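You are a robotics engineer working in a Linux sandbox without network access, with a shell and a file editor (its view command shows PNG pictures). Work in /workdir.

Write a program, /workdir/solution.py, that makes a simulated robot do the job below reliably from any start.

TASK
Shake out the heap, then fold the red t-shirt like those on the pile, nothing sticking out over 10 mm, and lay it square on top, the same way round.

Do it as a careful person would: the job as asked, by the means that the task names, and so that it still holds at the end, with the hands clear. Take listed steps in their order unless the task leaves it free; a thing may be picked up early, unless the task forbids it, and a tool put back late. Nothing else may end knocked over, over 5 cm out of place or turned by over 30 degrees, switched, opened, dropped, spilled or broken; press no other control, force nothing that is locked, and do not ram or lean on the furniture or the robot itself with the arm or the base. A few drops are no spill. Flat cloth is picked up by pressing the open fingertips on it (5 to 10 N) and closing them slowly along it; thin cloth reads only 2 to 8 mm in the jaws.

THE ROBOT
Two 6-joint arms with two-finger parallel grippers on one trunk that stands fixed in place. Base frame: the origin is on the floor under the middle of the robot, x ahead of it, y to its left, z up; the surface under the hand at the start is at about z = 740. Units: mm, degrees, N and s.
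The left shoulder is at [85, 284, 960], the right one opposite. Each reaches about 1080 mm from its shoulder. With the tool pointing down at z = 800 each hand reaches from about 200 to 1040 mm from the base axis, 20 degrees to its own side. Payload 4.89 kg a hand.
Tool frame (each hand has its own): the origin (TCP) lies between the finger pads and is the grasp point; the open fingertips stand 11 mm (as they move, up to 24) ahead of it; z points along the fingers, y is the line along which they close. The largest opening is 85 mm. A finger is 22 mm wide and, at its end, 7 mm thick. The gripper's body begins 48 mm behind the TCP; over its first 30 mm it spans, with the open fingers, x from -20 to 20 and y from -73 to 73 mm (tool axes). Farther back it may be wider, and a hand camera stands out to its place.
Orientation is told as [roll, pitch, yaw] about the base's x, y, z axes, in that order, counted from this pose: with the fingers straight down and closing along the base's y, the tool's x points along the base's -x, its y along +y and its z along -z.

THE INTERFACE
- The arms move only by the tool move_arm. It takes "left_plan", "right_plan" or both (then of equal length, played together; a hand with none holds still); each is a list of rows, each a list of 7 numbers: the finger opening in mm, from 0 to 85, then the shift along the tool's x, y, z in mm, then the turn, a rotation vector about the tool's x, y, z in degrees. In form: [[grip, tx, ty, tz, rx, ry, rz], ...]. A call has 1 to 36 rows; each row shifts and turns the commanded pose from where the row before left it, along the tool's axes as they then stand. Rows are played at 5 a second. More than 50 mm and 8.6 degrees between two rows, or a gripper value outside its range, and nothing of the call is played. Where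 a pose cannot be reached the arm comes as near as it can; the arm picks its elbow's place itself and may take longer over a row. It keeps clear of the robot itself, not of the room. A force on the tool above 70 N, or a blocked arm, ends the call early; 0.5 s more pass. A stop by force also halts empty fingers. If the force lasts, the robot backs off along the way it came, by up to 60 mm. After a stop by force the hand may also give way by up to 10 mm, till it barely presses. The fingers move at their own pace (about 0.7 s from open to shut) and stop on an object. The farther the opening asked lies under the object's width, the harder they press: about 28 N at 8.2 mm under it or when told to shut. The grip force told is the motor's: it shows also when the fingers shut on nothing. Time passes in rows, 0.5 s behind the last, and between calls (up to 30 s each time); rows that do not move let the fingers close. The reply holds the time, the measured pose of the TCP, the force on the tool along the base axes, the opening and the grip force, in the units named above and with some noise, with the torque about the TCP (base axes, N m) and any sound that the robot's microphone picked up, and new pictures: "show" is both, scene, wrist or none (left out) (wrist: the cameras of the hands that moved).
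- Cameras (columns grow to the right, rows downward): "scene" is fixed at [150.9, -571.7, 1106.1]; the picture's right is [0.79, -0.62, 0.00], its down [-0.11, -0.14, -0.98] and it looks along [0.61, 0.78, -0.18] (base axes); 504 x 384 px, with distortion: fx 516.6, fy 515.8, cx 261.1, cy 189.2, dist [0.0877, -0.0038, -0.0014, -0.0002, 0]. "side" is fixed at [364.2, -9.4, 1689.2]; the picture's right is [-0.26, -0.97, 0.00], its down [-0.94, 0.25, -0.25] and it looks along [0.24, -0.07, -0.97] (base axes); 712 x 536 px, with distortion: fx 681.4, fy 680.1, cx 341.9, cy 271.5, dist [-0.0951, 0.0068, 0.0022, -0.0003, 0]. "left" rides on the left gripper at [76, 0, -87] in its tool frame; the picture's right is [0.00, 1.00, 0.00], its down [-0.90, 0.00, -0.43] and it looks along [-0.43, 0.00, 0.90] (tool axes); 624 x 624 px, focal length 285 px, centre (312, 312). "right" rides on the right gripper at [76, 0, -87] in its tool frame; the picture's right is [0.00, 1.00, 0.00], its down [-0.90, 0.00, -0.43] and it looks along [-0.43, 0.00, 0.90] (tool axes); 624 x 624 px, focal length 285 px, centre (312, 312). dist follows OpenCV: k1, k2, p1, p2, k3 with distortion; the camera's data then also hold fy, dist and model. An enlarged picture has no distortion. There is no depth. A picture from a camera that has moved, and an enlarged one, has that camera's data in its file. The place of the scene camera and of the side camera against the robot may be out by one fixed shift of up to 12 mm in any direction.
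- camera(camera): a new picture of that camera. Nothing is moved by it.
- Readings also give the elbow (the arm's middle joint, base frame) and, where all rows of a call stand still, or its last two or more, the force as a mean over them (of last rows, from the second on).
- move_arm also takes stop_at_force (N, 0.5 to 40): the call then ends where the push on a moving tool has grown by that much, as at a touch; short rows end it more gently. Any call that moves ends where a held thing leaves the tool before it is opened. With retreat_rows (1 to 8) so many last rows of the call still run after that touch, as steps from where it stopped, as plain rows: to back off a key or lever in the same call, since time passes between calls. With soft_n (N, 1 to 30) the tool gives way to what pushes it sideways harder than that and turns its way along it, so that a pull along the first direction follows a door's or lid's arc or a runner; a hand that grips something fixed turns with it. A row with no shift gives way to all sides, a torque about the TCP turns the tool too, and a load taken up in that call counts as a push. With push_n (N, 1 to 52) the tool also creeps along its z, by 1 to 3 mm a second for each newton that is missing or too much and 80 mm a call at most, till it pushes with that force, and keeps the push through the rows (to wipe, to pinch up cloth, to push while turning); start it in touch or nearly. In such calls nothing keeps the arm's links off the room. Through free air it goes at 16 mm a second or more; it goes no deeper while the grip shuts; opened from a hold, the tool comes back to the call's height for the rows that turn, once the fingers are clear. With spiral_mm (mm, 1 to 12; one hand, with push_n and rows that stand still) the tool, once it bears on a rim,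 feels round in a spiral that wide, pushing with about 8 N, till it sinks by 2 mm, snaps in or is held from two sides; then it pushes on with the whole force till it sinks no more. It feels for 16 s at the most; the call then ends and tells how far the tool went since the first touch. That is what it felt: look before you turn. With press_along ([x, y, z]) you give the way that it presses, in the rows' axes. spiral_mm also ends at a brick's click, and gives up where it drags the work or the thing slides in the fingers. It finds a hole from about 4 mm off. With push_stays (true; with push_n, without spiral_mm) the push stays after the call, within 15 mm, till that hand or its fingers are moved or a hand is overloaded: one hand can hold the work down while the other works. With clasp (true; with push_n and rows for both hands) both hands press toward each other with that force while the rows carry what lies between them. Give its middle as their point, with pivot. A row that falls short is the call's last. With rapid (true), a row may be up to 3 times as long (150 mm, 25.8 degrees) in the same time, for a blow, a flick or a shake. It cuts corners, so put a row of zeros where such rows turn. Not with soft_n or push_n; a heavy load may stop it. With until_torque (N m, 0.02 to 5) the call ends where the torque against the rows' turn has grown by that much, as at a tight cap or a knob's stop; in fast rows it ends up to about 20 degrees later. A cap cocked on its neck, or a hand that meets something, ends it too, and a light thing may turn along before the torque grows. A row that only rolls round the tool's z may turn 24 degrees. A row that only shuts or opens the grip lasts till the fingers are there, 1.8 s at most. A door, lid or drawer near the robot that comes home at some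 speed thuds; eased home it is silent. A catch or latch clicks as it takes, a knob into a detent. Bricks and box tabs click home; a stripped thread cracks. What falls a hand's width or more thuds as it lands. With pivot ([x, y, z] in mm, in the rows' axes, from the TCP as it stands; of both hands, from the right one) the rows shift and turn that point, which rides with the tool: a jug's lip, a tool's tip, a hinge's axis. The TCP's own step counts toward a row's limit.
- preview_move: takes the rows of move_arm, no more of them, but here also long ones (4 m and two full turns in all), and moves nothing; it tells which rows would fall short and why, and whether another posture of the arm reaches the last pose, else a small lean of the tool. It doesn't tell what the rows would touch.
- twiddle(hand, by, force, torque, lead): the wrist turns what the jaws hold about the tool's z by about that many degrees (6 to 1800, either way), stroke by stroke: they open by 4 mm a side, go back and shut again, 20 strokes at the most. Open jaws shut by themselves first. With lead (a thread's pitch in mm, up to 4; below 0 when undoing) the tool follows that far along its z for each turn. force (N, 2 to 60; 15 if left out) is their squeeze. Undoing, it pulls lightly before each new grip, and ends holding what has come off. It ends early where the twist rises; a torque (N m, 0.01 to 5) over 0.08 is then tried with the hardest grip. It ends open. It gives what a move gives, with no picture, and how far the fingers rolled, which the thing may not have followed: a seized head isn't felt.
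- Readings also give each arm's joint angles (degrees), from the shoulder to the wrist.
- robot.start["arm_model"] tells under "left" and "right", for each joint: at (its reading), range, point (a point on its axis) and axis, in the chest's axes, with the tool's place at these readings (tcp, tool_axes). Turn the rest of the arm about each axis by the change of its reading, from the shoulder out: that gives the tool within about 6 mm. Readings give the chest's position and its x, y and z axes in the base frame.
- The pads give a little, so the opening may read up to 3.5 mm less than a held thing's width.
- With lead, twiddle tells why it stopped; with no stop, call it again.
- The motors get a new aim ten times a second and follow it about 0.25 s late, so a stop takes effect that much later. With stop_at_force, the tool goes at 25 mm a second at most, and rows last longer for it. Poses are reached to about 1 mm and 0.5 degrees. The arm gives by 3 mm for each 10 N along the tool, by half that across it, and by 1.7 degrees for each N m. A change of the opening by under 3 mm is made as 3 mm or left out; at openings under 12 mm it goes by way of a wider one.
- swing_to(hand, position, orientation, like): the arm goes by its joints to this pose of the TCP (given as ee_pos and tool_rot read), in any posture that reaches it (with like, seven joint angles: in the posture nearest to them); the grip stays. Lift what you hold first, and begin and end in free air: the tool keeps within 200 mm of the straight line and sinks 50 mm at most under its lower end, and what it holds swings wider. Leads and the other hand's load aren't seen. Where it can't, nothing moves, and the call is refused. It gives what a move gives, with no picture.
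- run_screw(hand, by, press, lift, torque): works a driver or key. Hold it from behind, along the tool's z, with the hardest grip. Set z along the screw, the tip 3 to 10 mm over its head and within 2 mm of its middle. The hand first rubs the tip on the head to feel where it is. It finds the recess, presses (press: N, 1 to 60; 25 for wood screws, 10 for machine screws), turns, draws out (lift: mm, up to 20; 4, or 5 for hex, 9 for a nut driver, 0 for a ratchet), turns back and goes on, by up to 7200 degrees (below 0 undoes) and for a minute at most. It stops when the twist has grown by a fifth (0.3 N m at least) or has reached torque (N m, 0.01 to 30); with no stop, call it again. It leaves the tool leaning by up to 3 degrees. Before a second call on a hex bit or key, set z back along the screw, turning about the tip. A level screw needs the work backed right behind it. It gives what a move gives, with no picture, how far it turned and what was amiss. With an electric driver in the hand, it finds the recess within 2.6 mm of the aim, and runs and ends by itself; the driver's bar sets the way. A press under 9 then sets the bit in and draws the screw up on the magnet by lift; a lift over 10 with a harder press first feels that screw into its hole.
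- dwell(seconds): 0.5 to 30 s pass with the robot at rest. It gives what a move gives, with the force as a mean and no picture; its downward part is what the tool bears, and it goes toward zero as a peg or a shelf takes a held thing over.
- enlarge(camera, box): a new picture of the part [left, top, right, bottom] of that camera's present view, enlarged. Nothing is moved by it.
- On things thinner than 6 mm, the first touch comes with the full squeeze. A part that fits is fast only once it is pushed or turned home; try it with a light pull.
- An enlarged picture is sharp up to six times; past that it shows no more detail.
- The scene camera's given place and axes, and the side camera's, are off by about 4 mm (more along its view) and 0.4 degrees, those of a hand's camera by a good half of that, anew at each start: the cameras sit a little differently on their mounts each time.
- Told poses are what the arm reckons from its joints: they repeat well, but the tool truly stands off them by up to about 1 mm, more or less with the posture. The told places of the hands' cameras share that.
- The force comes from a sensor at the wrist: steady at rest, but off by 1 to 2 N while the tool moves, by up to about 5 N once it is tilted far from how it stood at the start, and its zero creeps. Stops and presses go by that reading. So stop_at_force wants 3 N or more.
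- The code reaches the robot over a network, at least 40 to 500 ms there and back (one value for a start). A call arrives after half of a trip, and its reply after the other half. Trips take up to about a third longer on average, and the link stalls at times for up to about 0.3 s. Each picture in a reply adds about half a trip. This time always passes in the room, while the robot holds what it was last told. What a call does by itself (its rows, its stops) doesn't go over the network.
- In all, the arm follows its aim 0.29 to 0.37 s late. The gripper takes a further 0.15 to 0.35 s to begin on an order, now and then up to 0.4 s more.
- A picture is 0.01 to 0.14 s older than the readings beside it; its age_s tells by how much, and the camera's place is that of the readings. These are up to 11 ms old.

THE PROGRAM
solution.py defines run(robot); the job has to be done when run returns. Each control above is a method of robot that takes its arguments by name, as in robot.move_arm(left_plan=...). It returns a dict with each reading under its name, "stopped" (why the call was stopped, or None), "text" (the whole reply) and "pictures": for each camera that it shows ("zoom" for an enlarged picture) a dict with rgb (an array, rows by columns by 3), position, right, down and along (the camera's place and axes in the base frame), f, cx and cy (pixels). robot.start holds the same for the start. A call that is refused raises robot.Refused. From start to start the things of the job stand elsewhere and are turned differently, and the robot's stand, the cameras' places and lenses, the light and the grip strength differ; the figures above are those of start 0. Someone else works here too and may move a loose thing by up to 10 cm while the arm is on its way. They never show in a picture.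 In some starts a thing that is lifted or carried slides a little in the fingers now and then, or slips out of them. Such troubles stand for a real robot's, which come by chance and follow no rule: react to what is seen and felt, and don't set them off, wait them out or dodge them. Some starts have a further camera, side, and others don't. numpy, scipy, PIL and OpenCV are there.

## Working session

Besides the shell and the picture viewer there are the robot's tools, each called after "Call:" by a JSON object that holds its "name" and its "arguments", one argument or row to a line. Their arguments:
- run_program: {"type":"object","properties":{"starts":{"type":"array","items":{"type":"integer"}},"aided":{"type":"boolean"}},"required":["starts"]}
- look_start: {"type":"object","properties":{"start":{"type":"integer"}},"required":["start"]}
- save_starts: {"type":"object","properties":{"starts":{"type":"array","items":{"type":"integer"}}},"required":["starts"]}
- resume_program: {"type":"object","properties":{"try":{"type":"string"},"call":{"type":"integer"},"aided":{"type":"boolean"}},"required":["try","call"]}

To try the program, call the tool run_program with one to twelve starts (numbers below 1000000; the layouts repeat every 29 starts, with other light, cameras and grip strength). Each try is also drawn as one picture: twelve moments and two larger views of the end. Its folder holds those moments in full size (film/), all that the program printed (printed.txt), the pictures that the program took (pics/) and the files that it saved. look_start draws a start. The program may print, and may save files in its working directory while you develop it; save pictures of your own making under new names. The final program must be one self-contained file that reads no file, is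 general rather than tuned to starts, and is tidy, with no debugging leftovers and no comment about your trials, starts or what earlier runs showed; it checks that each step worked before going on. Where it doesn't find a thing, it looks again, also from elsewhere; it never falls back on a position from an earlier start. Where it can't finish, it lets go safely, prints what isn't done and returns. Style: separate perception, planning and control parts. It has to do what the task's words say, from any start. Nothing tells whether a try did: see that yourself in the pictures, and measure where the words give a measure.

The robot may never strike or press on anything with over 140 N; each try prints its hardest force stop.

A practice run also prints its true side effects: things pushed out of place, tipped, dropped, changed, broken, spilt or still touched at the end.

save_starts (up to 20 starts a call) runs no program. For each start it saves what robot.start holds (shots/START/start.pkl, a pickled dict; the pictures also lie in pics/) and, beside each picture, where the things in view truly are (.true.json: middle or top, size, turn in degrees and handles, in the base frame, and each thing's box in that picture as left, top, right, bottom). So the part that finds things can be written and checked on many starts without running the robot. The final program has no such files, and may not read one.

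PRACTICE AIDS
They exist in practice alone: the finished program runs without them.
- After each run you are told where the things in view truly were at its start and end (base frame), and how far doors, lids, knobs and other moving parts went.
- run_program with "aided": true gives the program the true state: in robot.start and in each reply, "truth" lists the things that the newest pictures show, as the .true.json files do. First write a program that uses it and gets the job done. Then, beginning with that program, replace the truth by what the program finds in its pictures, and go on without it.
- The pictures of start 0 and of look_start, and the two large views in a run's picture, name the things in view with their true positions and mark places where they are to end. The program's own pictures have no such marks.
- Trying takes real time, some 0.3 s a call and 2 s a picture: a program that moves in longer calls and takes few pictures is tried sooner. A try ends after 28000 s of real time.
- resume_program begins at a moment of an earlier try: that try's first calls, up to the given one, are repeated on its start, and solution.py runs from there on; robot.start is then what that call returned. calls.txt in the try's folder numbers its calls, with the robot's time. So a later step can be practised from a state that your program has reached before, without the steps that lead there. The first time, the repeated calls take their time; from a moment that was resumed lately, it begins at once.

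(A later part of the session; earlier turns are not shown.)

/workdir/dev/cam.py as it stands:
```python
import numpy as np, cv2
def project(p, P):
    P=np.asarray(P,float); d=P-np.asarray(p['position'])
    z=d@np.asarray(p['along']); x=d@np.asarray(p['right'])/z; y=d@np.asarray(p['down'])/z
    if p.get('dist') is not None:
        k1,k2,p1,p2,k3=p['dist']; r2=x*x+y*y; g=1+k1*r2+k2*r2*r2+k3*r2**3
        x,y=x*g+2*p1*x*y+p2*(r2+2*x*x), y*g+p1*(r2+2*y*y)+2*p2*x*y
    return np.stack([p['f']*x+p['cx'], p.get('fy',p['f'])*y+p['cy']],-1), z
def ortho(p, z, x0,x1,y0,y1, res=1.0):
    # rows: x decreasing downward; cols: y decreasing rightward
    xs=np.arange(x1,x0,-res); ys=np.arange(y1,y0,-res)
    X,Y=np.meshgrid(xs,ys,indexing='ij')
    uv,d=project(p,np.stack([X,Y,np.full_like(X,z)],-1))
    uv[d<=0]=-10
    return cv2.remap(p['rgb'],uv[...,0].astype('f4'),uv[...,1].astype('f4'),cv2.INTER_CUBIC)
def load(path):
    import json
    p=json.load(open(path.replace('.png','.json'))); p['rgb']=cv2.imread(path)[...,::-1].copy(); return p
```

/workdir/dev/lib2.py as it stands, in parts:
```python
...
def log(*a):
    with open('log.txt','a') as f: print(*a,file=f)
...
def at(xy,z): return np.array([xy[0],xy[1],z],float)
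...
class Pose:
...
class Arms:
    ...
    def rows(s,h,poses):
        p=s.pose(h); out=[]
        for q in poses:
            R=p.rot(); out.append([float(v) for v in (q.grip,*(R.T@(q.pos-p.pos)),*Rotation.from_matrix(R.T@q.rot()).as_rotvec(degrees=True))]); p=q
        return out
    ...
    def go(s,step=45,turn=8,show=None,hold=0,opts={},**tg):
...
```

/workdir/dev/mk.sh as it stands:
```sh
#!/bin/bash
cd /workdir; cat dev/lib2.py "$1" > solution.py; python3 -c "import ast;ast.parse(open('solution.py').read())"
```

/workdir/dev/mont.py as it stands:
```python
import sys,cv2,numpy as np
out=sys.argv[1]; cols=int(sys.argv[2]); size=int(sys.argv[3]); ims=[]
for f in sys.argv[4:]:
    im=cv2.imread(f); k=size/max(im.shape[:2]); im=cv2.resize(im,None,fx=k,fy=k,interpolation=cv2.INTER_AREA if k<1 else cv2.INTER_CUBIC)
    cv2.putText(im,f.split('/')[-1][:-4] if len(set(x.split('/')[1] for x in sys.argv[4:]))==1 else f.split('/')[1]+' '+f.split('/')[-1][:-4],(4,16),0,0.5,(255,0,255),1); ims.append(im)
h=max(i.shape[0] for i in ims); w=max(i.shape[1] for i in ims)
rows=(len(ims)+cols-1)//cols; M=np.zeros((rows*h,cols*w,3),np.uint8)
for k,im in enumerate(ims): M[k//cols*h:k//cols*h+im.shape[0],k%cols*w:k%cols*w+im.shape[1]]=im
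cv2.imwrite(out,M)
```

View /workdir/dev/a.png

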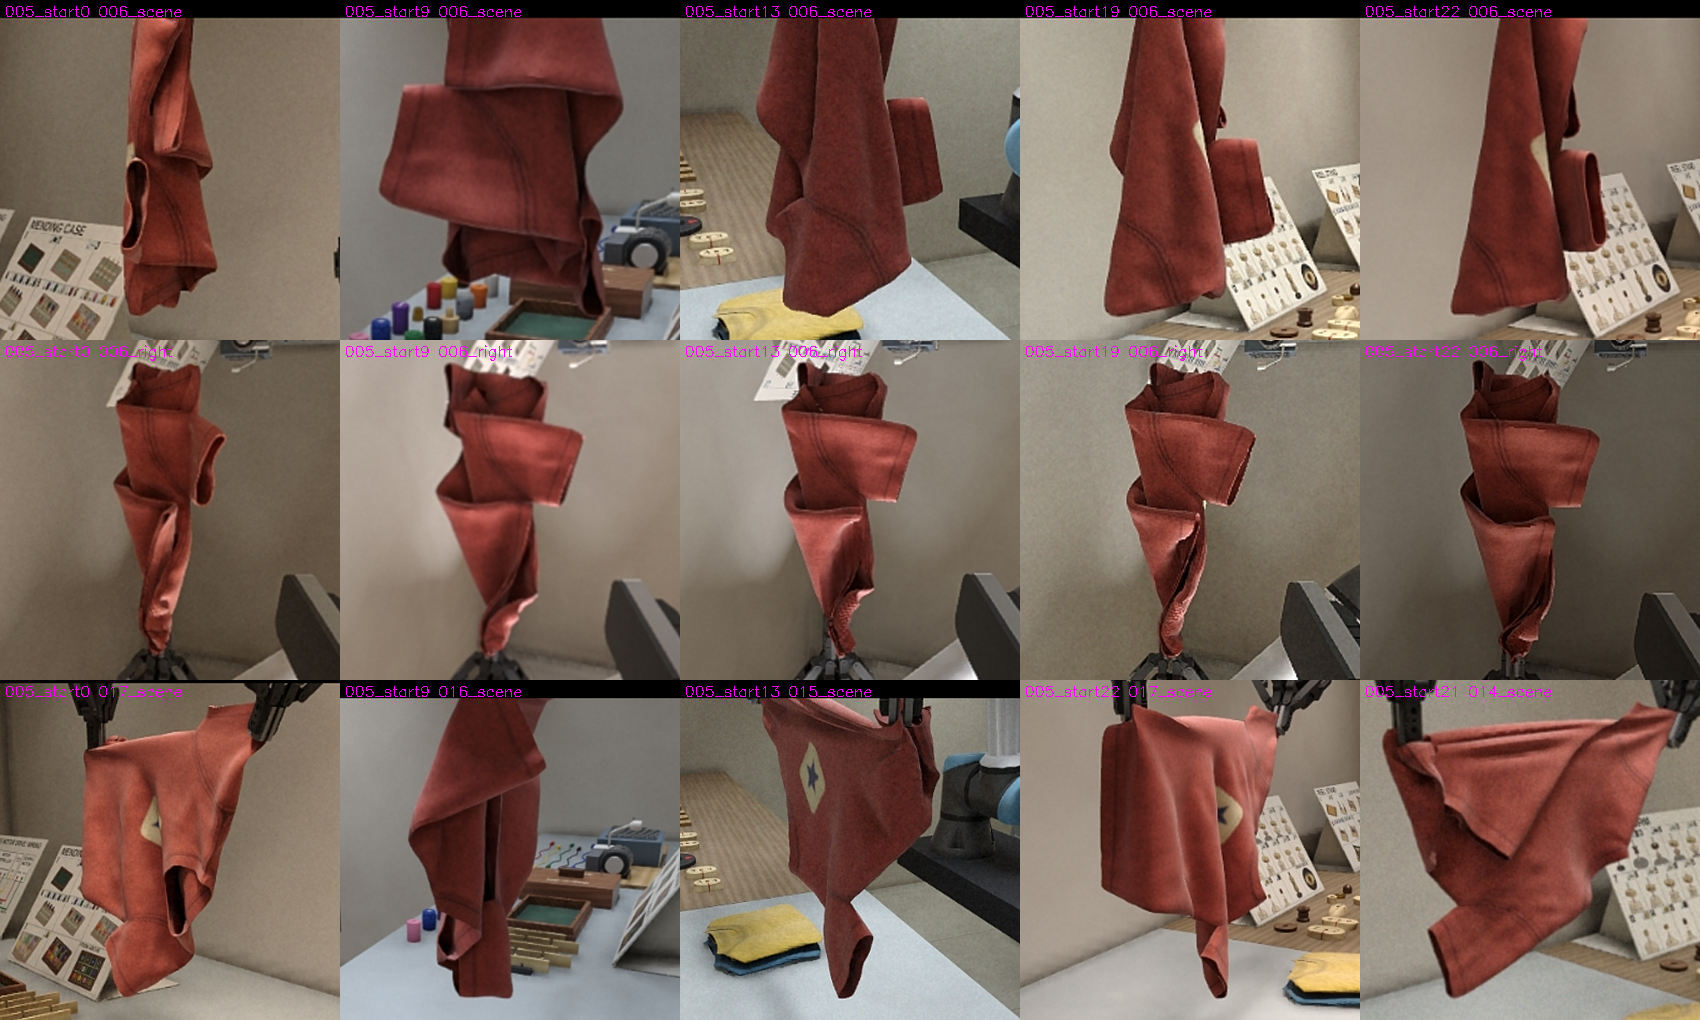

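View /workdir/dev/b.png

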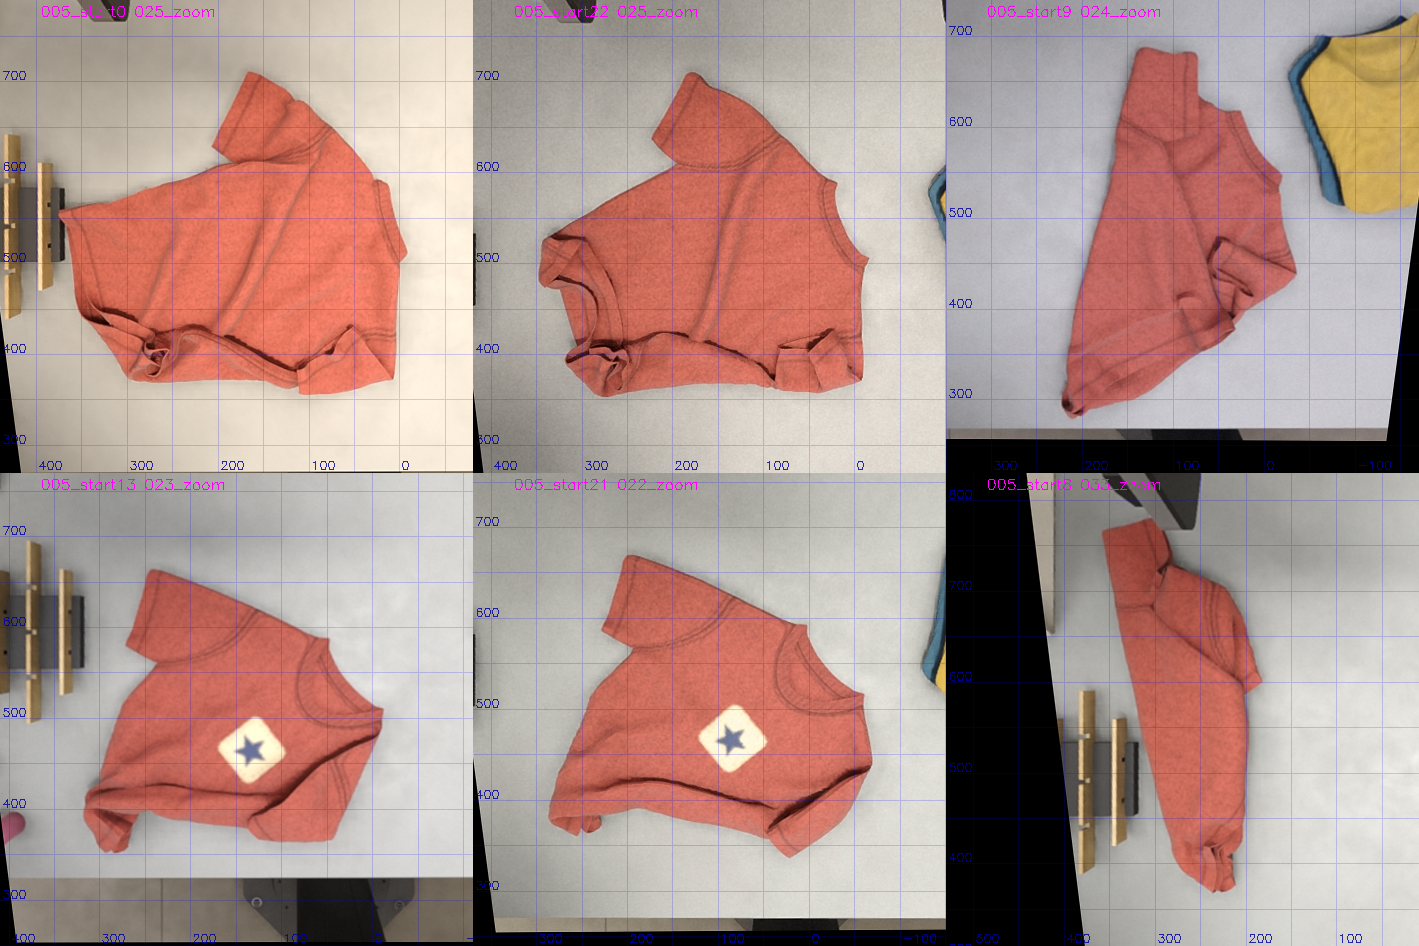

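```bash
cd /workdir; python3 dev/orth.py dev/a.png 4 140 0.7 745 shots/0/pics/*_side.png shots/0/pics/*_left.png shots/13/pics/*_side.png shots/5/pics/*_side.png shots/3/pics/*_side.png shots/3/pics/*_right.png shots/9/pics/*_side.png shots/9/pics/*_left.png; python3 dev/mont.py dev/b.png 4 420 runs/005_start0/pics/004_left.png runs/005_start0/pics/005_left.png runs/005_start22/pics/003_left.png runs/005_start22/pics/005_left.png runs/009_start21/pics/076_right.png runs/009_start21/pics/078_right.png runs/009_start21/pics/079_right.png runs/009_start21/pics/080_right.png
```

```text
(no output)
```

View /workdir/dev/a.png

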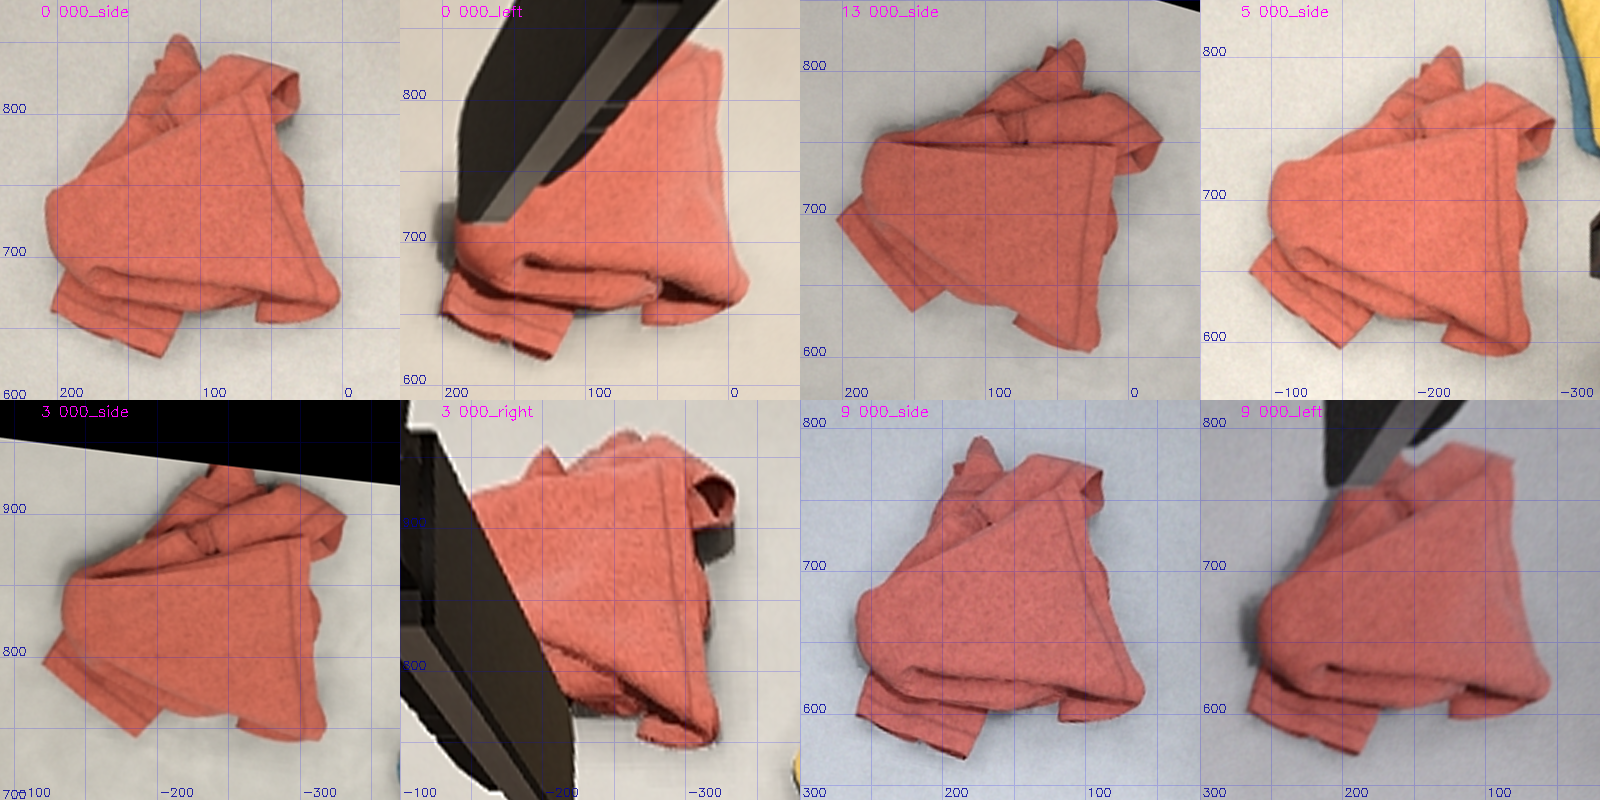

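View /workdir/dev/b.png

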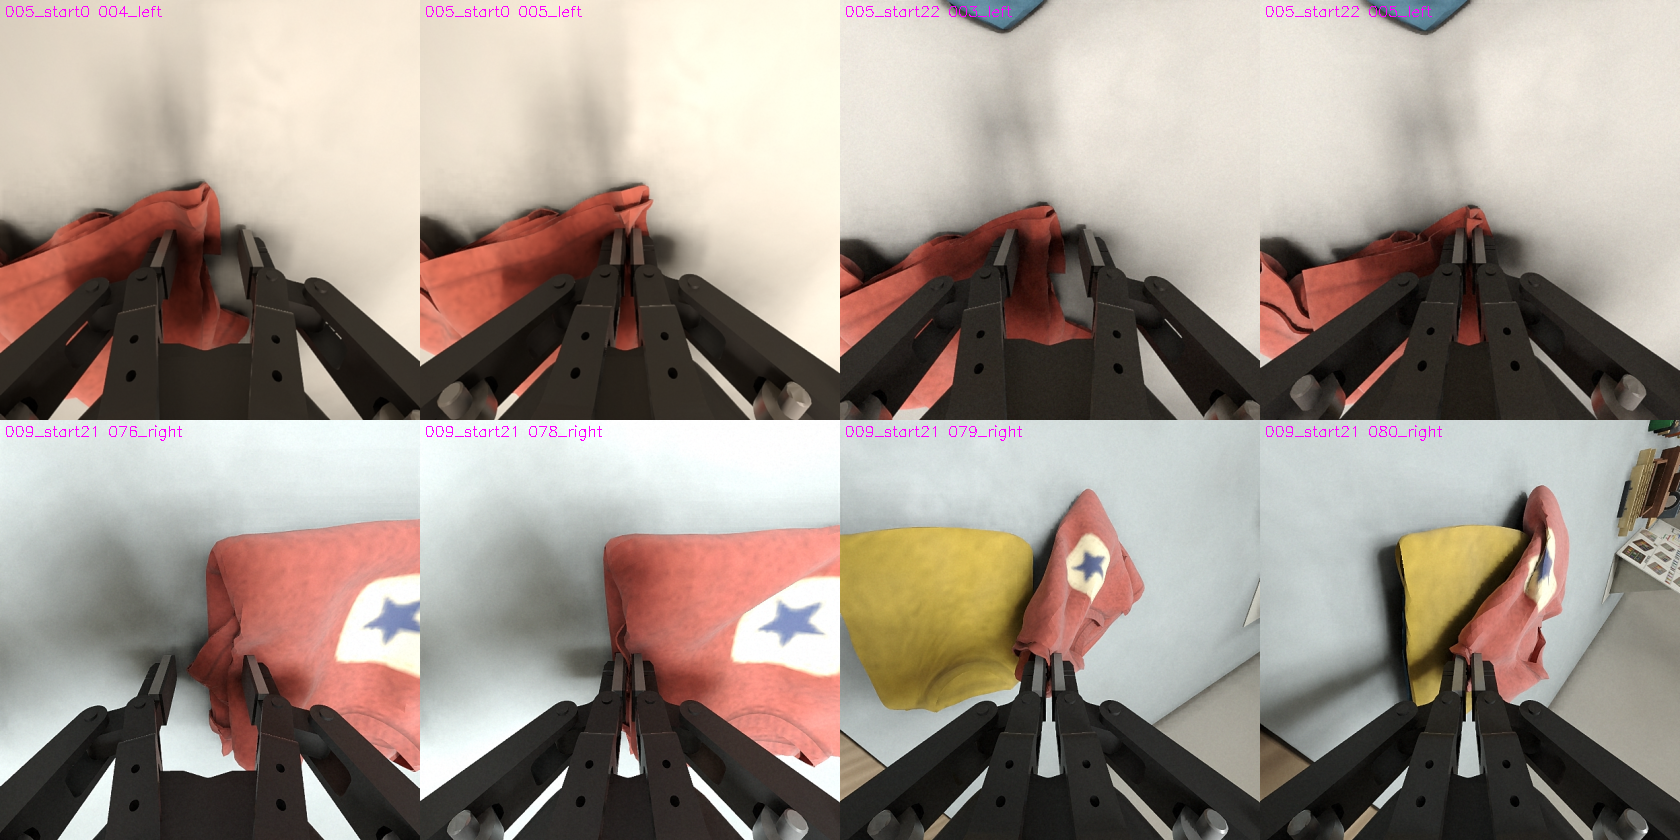

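```bash
cd /workdir; cat > dev/t4.py <<'EOF'
import sys; sys.path.insert(0,'dev')
from cam import *
from lib2 import unit
def poly(f):
    p=load(f); im=ortho(p,744,200,1100,-700,600,1).astype(float); r,g,b=im[...,0],im[...,1],im[...,2]
    m=((r>1.45*g)&(r>1.45*b)&(r>50)&(g<1.5*b+10)).astype('u1')
    c=max(cv2.findContours(m,cv2.RETR_EXTERNAL,cv2.CHAIN_APPROX_NONE)[0],key=cv2.contourArea)
    a=cv2.approxPolyDP(c,2.5,True)[:,0]; return np.stack([1100-a[:,1],600-a[:,0]],1)
for f in ['runs/005_start21/pics/022_zoom.png','runs/005_start13/pics/023_zoom.png','runs/005_start22/pics/025_zoom.png','runs/008_start21/pics/044_zoom.png']:
    print(f,poly(f).tolist())
EOF
python3 dev/t4.py; grep -h "move" runs/005_start8/log.txt | cut -c1-220 | sed -n 8,18p; cat runs/009_start21/log.txt | cut -c1-250 | tail -32
```

```text
runs/005_start21/pics/022_zoom.png [[669, 201], [662, 206], [587, 228], [567, 194], [515, 241], [481, 252], [422, 279], [394, 286], [378, 286], [362, 256], [369, 252], [365, 241], [370, 232], [385, 231], [393, 188], [358, 44], [343, 31], [339, 20], [380, -36], [439, -68], [500, -58], [516, -59], [529, -35], [550, -14], [575, 1], [593, 5], [598, 30], [658, 158], [668, 187]]
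runs/005_start13/pics/023_zoom.png [[663, 245], [581, 271], [560, 238], [518, 274], [441, 300], [432, 299], [415, 316], [390, 318], [359, 301], [354, 295], [355, 275], [396, 259], [400, 251], [390, 222], [381, 140], [369, 128], [365, 69], [368, 46], [483, -6], [509, -11], [524, 13], [545, 33], [572, 48], [588, 50], [589, 64], [647, 190], [661, 228]]
runs/005_start22/pics/025_zoom.png [[709, 185], [641, 223], [624, 212], [611, 196], [568, 275], [523, 344], [482, 348], [475, 342], [471, 324], [412, 306], [401, 317], [390, 318], [357, 286], [354, 279], [369, 177], [369, 115], [361, 80], [358, 41], [372, -6], [397, -9], [464, -5], [495, -9], [506, -14], [515, -2], [534, 11], [564, 22], [589, 21], [598, 38], [675, 116], [695, 160], [710, 176]]
runs/008_start21/pics/044_zoom.png [[721, 286], [713, 289], [680, 286], [625, 291], [516, 283], [517, 296], [513, 302], [494, 303], [455, 299], [391, 284], [380, 267], [352, 200], [345, 194], [354, 179], [358, 147], [352, 119], [339, 99], [353, 73], [362, 39], [379, 2], [385, -3], [431, -13], [497, -20], [501, -17], [500, 1], [518, 6], [611, 15], [695, 13], [709, 33], [719, 96], [722, 239], [718, 267]]
move 5 {} t 22.2 real 37.5 stop None ('right', [601.9, 66.4, 1132.2], [1.8, -80.2, 68.0], 60.3, [1.8, -0.5, 0.2])
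move 3 {} t 28.6 real 126.1 stop None ('right', [601.8, 66.4, 1132.2], [1.7, -80.3, 68.1], 3.6, [1.9, -0.4, 0.2])
move 9 {} t 31.4 real 56.7 stop stopped in row 9 (right hand): the held thing left the tool; the commanded pose is now the measured one ('left', [619.1, 171.0, 1200.1], [-0.2, 0.0, 61.1], 3.2, [0.1, 0.3, -0.6]) ('right',
move 3 {} t 33.1 real 22.5 stop None ('left', [620.2, 180.9, 1199.9], [-0.2, 0.0, 61.1], 3.2, [-0.4, -0.3, -1.0]) ('right', [619.8, -58.6, 1189.9], [0.0, -29.8, 90.0], 0.8, [0.6, 0.4, 0.8])
move 3 {} t 34.6 real 17.3 stop None ('left', [619.6, 191.2, 1200.6], [-0.2, 0.0, 61.1], 3.2, [0.1, -0.2, -0.6]) ('right', [620.1, -69.2, 1190.0], [-0.1, -29.8, 90.0], 0.8, [0.9, 0.2, 0.4])
move 3 {} t 36.1 real 20.3 stop None ('left', [620.3, 201.4, 1199.0], [-0.2, 0.0, 61.1], 3.2, [0.2, -0.1, -0.6]) ('right', [620.0, -79.3, 1190.0], [0.0, -29.8, 90.0], 0.8, [0.4, 0.6, 0.5])
move 3 {} t 37.6 real 21.4 stop None ('left', [620.2, 210.6, 1200.2], [-0.2, 0.0, 61.1], 3.2, [0.0, -0.1, -1.0]) ('right', [619.5, -88.5, 1189.8], [0.0, -29.8, 90.0], 0.8, [1.1, 0.5, 0.4])
move 3 {} t 39.0 real 22.0 stop None ('left', [619.7, 221.2, 1200.3], [-0.2, 0.0, 61.1], 3.2, [-0.3, 0.4, -0.7]) ('right', [619.9, -99.1, 1190.9], [0.0, -29.8, 90.0], 0.8, [0.6, 0.5, 0.5])
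move 3 {} t 40.5 real 22.0 stop None ('left', [620.2, 230.3, 1200.0], [-0.2, 0.0, 61.1], 3.2, [0.0, -0.6, -1.0]) ('right', [619.9, -109.0, 1189.6], [-0.1, -29.8, 90.0], 0.8, [0.9, 0.8, 0.4])
move 3 {} t 42.0 real 19.2 stop None ('left', [620.2, 241.2, 1199.7], [-0.2, 0.0, 61.1], 3.2, [-0.3, -0.2, -0.7]) ('right', [620.2, -119.1, 1190.3], [0.0, -29.8, 90.0], 0.8, [0.5, 0.6, 0.4])
move 3 {} t 43.5 real 16.0 stop None ('left', [620.1, 251.2, 1200.0], [-0.2, 0.0, 61.1], 3.2, [-0.4, -0.6, -0.7]) ('right', [620.7, -129.1, 1189.9], [0.0, -29.8, 90.0], 0.8, [0.9, 0.7, 0.9])
move 4  t 97.6 real 38  ('r', [405.6, 2.8, 767.5], 'err 1', 1.5, [0.2, 0.1, 4.7]) ('l', [687.7, 22.6, 768.0], 'err 0', 2.3, [0.3, -0.6, 5.8])
move 12  t 101.2 real 63  ('r', [404.1, 108.6, 773.1], 'err 2', 1.5, [-1.3, 0.1, -0.1]) ('l', [687.7, 89.4, 772.1], 'err 3', 2.3, [1.4, 0.4, 1.9])
move 1  t 103.0 real 24  ('l', [687.6, 89.2, 772.6], 'err 1', 23.9, [1.9, 0.3, 2.9]) ('r', [404.0, 108.7, 772.9], 'err 0', 23.6, [-1.4, 0.1, -0.5])
move 5  t 104.8 real 15  ('l', [687.5, 113.9, 887.0], 'err 0', 24.3, [1.2, 0.3, 0.9]) ('r', [405.1, 133.3, 887.7], 'err 1', 23.6, [-1.6, -0.4, -0.7])
move 10  t 107.7 real 4  ('l', [571.1, 146.2, 1120.0], 'err 1', 84.7, [0.1, 0.3, -1.2]) ('r', [520.6, -233.8, 1080.0], 'err 1', 84.7, [-0.1, 0.2, -0.1])
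SHIRT {'centre': [523.0, 139.0, 748.0], 'own_corners': [[721.0, 189.0, 762.0], [692.0, 54.0, 758.0], [429.0, 35.0, 745.0], [447.0, 248.0, 750.0]], 'neck': [358.0, 141.0, 742.0], 'lies_open': 0.59, 'top_z': 771.0}
strip 44.0 229.0 339.0 728.0 548.0
choose [-61.  90.  59.] {'right': (array([368.,  62., 772.]), 90), 'left': (array([370., 211., 772.]), -90)}
move 15  t 112.1 real 12  ('r', [368.4, 62.4, 773.2], 'err 1', 35.7, [0.4, 0.0, 0.3]) ('l', [369.4, 212.8, 772.3], 'err 2', 36.1, [0.2, -0.4, 0.3])
move 4 {'push_n': 7} t 113.8 real 24  ('r', [368.4, 62.2, 766.8], 'err 6', 36.1, [-0.2, 0.5, 6.4]) ('l', [370.6, 213.0, 767.1], 'err 5', 36.1, [0.0, -0.2, 6.1])
move 1 {'push_n': 7} t 116.1 real 32  ('r', [368.8, 62.3, 767.9], 'err 1', 2.3, [0.2, 0.6, 7.8]) ('l', [370.8, 213.1, 768.3], 'err 1', 2.7, [1.4, 0.5, 7.9])
MARGINS [-61.  90.  59.]
move 18  t 120.2 real 62  ('r', [665.7, 60.8, 847.0], 'err 83', 1.9, [-0.2, 0.6, 0.5]) ('l', [674.5, 209.6, 840.1], 'err 71', 2.7, [0.0, 0.7, -1.8])
MARGINS [-0. 90. 59.]
move 1  t 122.0 real 22  ('l', [674.3, 209.7, 840.1], 'err 0', 28.1, [-0.1, 1.0, -1.7]) ('r', [665.5, 60.9, 846.9], 'err 0', 28.1, [0.3, 1.1, 0.4])
MARGINS [-46.  90.  59.]
move 5  t 123.0 real 3  ('l', [686.2, 210.3, 853.0], 'err 104', 28.1, [0.2, 1.0, -3.0]) ('r', [665.8, 60.1, 848.9], 'err 117', 28.1, [-0.3, 0.8, 0.1])
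move 13  t 126.6 real 6  ('l', [650.7, 145.5, 1119.7], 'err 1', 85.1, [0.4, 0.8, -1.2]) ('r', [519.9, -234.5, 1079.5], 'err 1', 85.1, [0.5, 0.0, -0.8])
SHIRT {'centre': [612.0, 138.0, 753.0], 'own_corners': [[711.0, 179.0, 753.0], [678.0, 50.0, 755.0], [619.0, 36.0, 743.0], [632.0, 213.0, 752.0]], 'neck': [697.0, 147.0, 755.0], 'lies_open': 0.31, 'top_z': 779.0}
edge 613.0 21.0
move 8  t 129.7 real 4  ('l', [521.0, 450.5, 1079.4], 'err 1', 85.1, [0.6, -0.1, -0.1])
move 12  t 132.9 real 8  ('r', [611.8, 36.7, 776.1], 'err 1', 44.5, [-0.4, -0.6, 0.5])
move 4 {'push_n': 7} t 134.6 real 20  ('r', [611.9, 36.6, 771.1], 'err 5', 44.5, [-0.8, -0.6, 4.5])
move 1  t 136.4 real 28  ('r', [612.5, 37.4, 772.4], 'err 2', 3.0, [-1.2, 1.7, 5.7])
move 12  t 139.8 real 50  ('r', [595.8, -181.8, 894.6], 'err 2', 3.0, [0.2, 0.5, -0.8])
SHIRT {'centre': [602.0, -86.0, 781.0], 'own_corners': [[669.0, 18.0, 754.0], [719.0, -114.0, 756.0], [604.0, -179.0, 865.0], [585.0, -3.0, 753.0]], 'neck': [675.0, -80.0, 768.0], 'lies_open': 0.31, 'top_z': 887.0}
move 8  t 142.4 real 45  ('r', [571.0, -295.9, 822.9], 'err 1', 3.0, [0.5, 0.4, 0.5])
SHIRT {'centre': [587.0, -146.0, 777.0], 'own_corners': [[643.0, -20.0, 754.0], [708.0, -137.0, 768.0], [581.0, -284.0, 797.0], [564.0, -53.0, 753.0]], 'neck': [660.0, -147.0, 795.0], 'lies_open': 0.36, 'top_z': 826.0}
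move 1  t 144.1 real 22  ('r', [571.4, -296.2, 822.9], 'err 0', 33.8, [-0.4, -0.1, 0.6])
move 5  t 146.0 real 12  ('r', [566.7, -320.8, 937.5], 'err 1', 33.8, [0.4, 0.7, -0.5])
move 7  t 148.2 real 3  ('r', [647.2, -225.1, 1049.5], 'err 1', 85.1, [0.0, 0.8, 0.3]) ('l', [519.1, 155.0, 1079.1], 'err 1', 85.1, [0.0, 0.0, -0.3])
SHIRT {'centre': [588.0, -144.0, 776.0], 'own_corners': [[643.0, -21.0, 753.0], [708.0, -137.0, 768.0], [579.0, -288.0, 786.0], [564.0, -53.0, 754.0]], 'neck': [662.0, -144.0, 795.0], 'lies_open': 0.36, 'top_z': 821.0}
```

```bash
cd /workdir; cat > dev/e7.py <<'EOF'

def run(robot):
    A=Arms(robot)
    A.go(left=Pose(at([560,240],1170),0,(18,0)),right=Pose(at([560,-200],1170),0,(18,0)),show='wrist',hold=1)
    A.go(left=Pose(at([720,240],1150),0,(-16,0)),right=Pose(at([720,-200],1150),0,(-16,0)),show='wrist',hold=1)
    t=A.truth['patched red t-shirt']; c=np.array(t['centre'][:2]); y=A.truth.get('folded yellow t-shirt'); log(t,y)
    A.go(left=Pose(at(c+[-20,160],1090),0,(-8,10)),right=Pose(at(c+[-20,-160],1090),0,(-8,-10)),show='wrist',hold=1)
    c=np.array(y['centre'][:2]) if y else c
    A.go(left=Pose(at([560,240],1100)),right=Pose(at(c+[10,0],1060),0,(-3,0)),show='wrist',hold=1)
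    if abs(t['centre'][0]-722)+abs(t['centre'][1]-109)>2: return
    A.go(right=Pose(at([500,-500],1100)))
    for y in (400,200,0,-150):
      for z in (790,950,1200):
        for yaw,lean in ((0,(0,0)),(-90,(0,0)),(0,(-25,0)),(-90,(-45,0)),(0,(0,45))):
            ps=[Pose(at([x,y],z),yaw,lean) for x in range(480,120,-15)]
            try: r=robot.preview_move(left_plan=A.rows('left',ps)); log(y,z,yaw,lean,r['text'][:330].replace('\n',' | '))
            except Exception as e: log(y,z,yaw,lean,'EXC',e)
EOF
bash dev/mk.sh dev/e7.py
```

```text
(no output)
```

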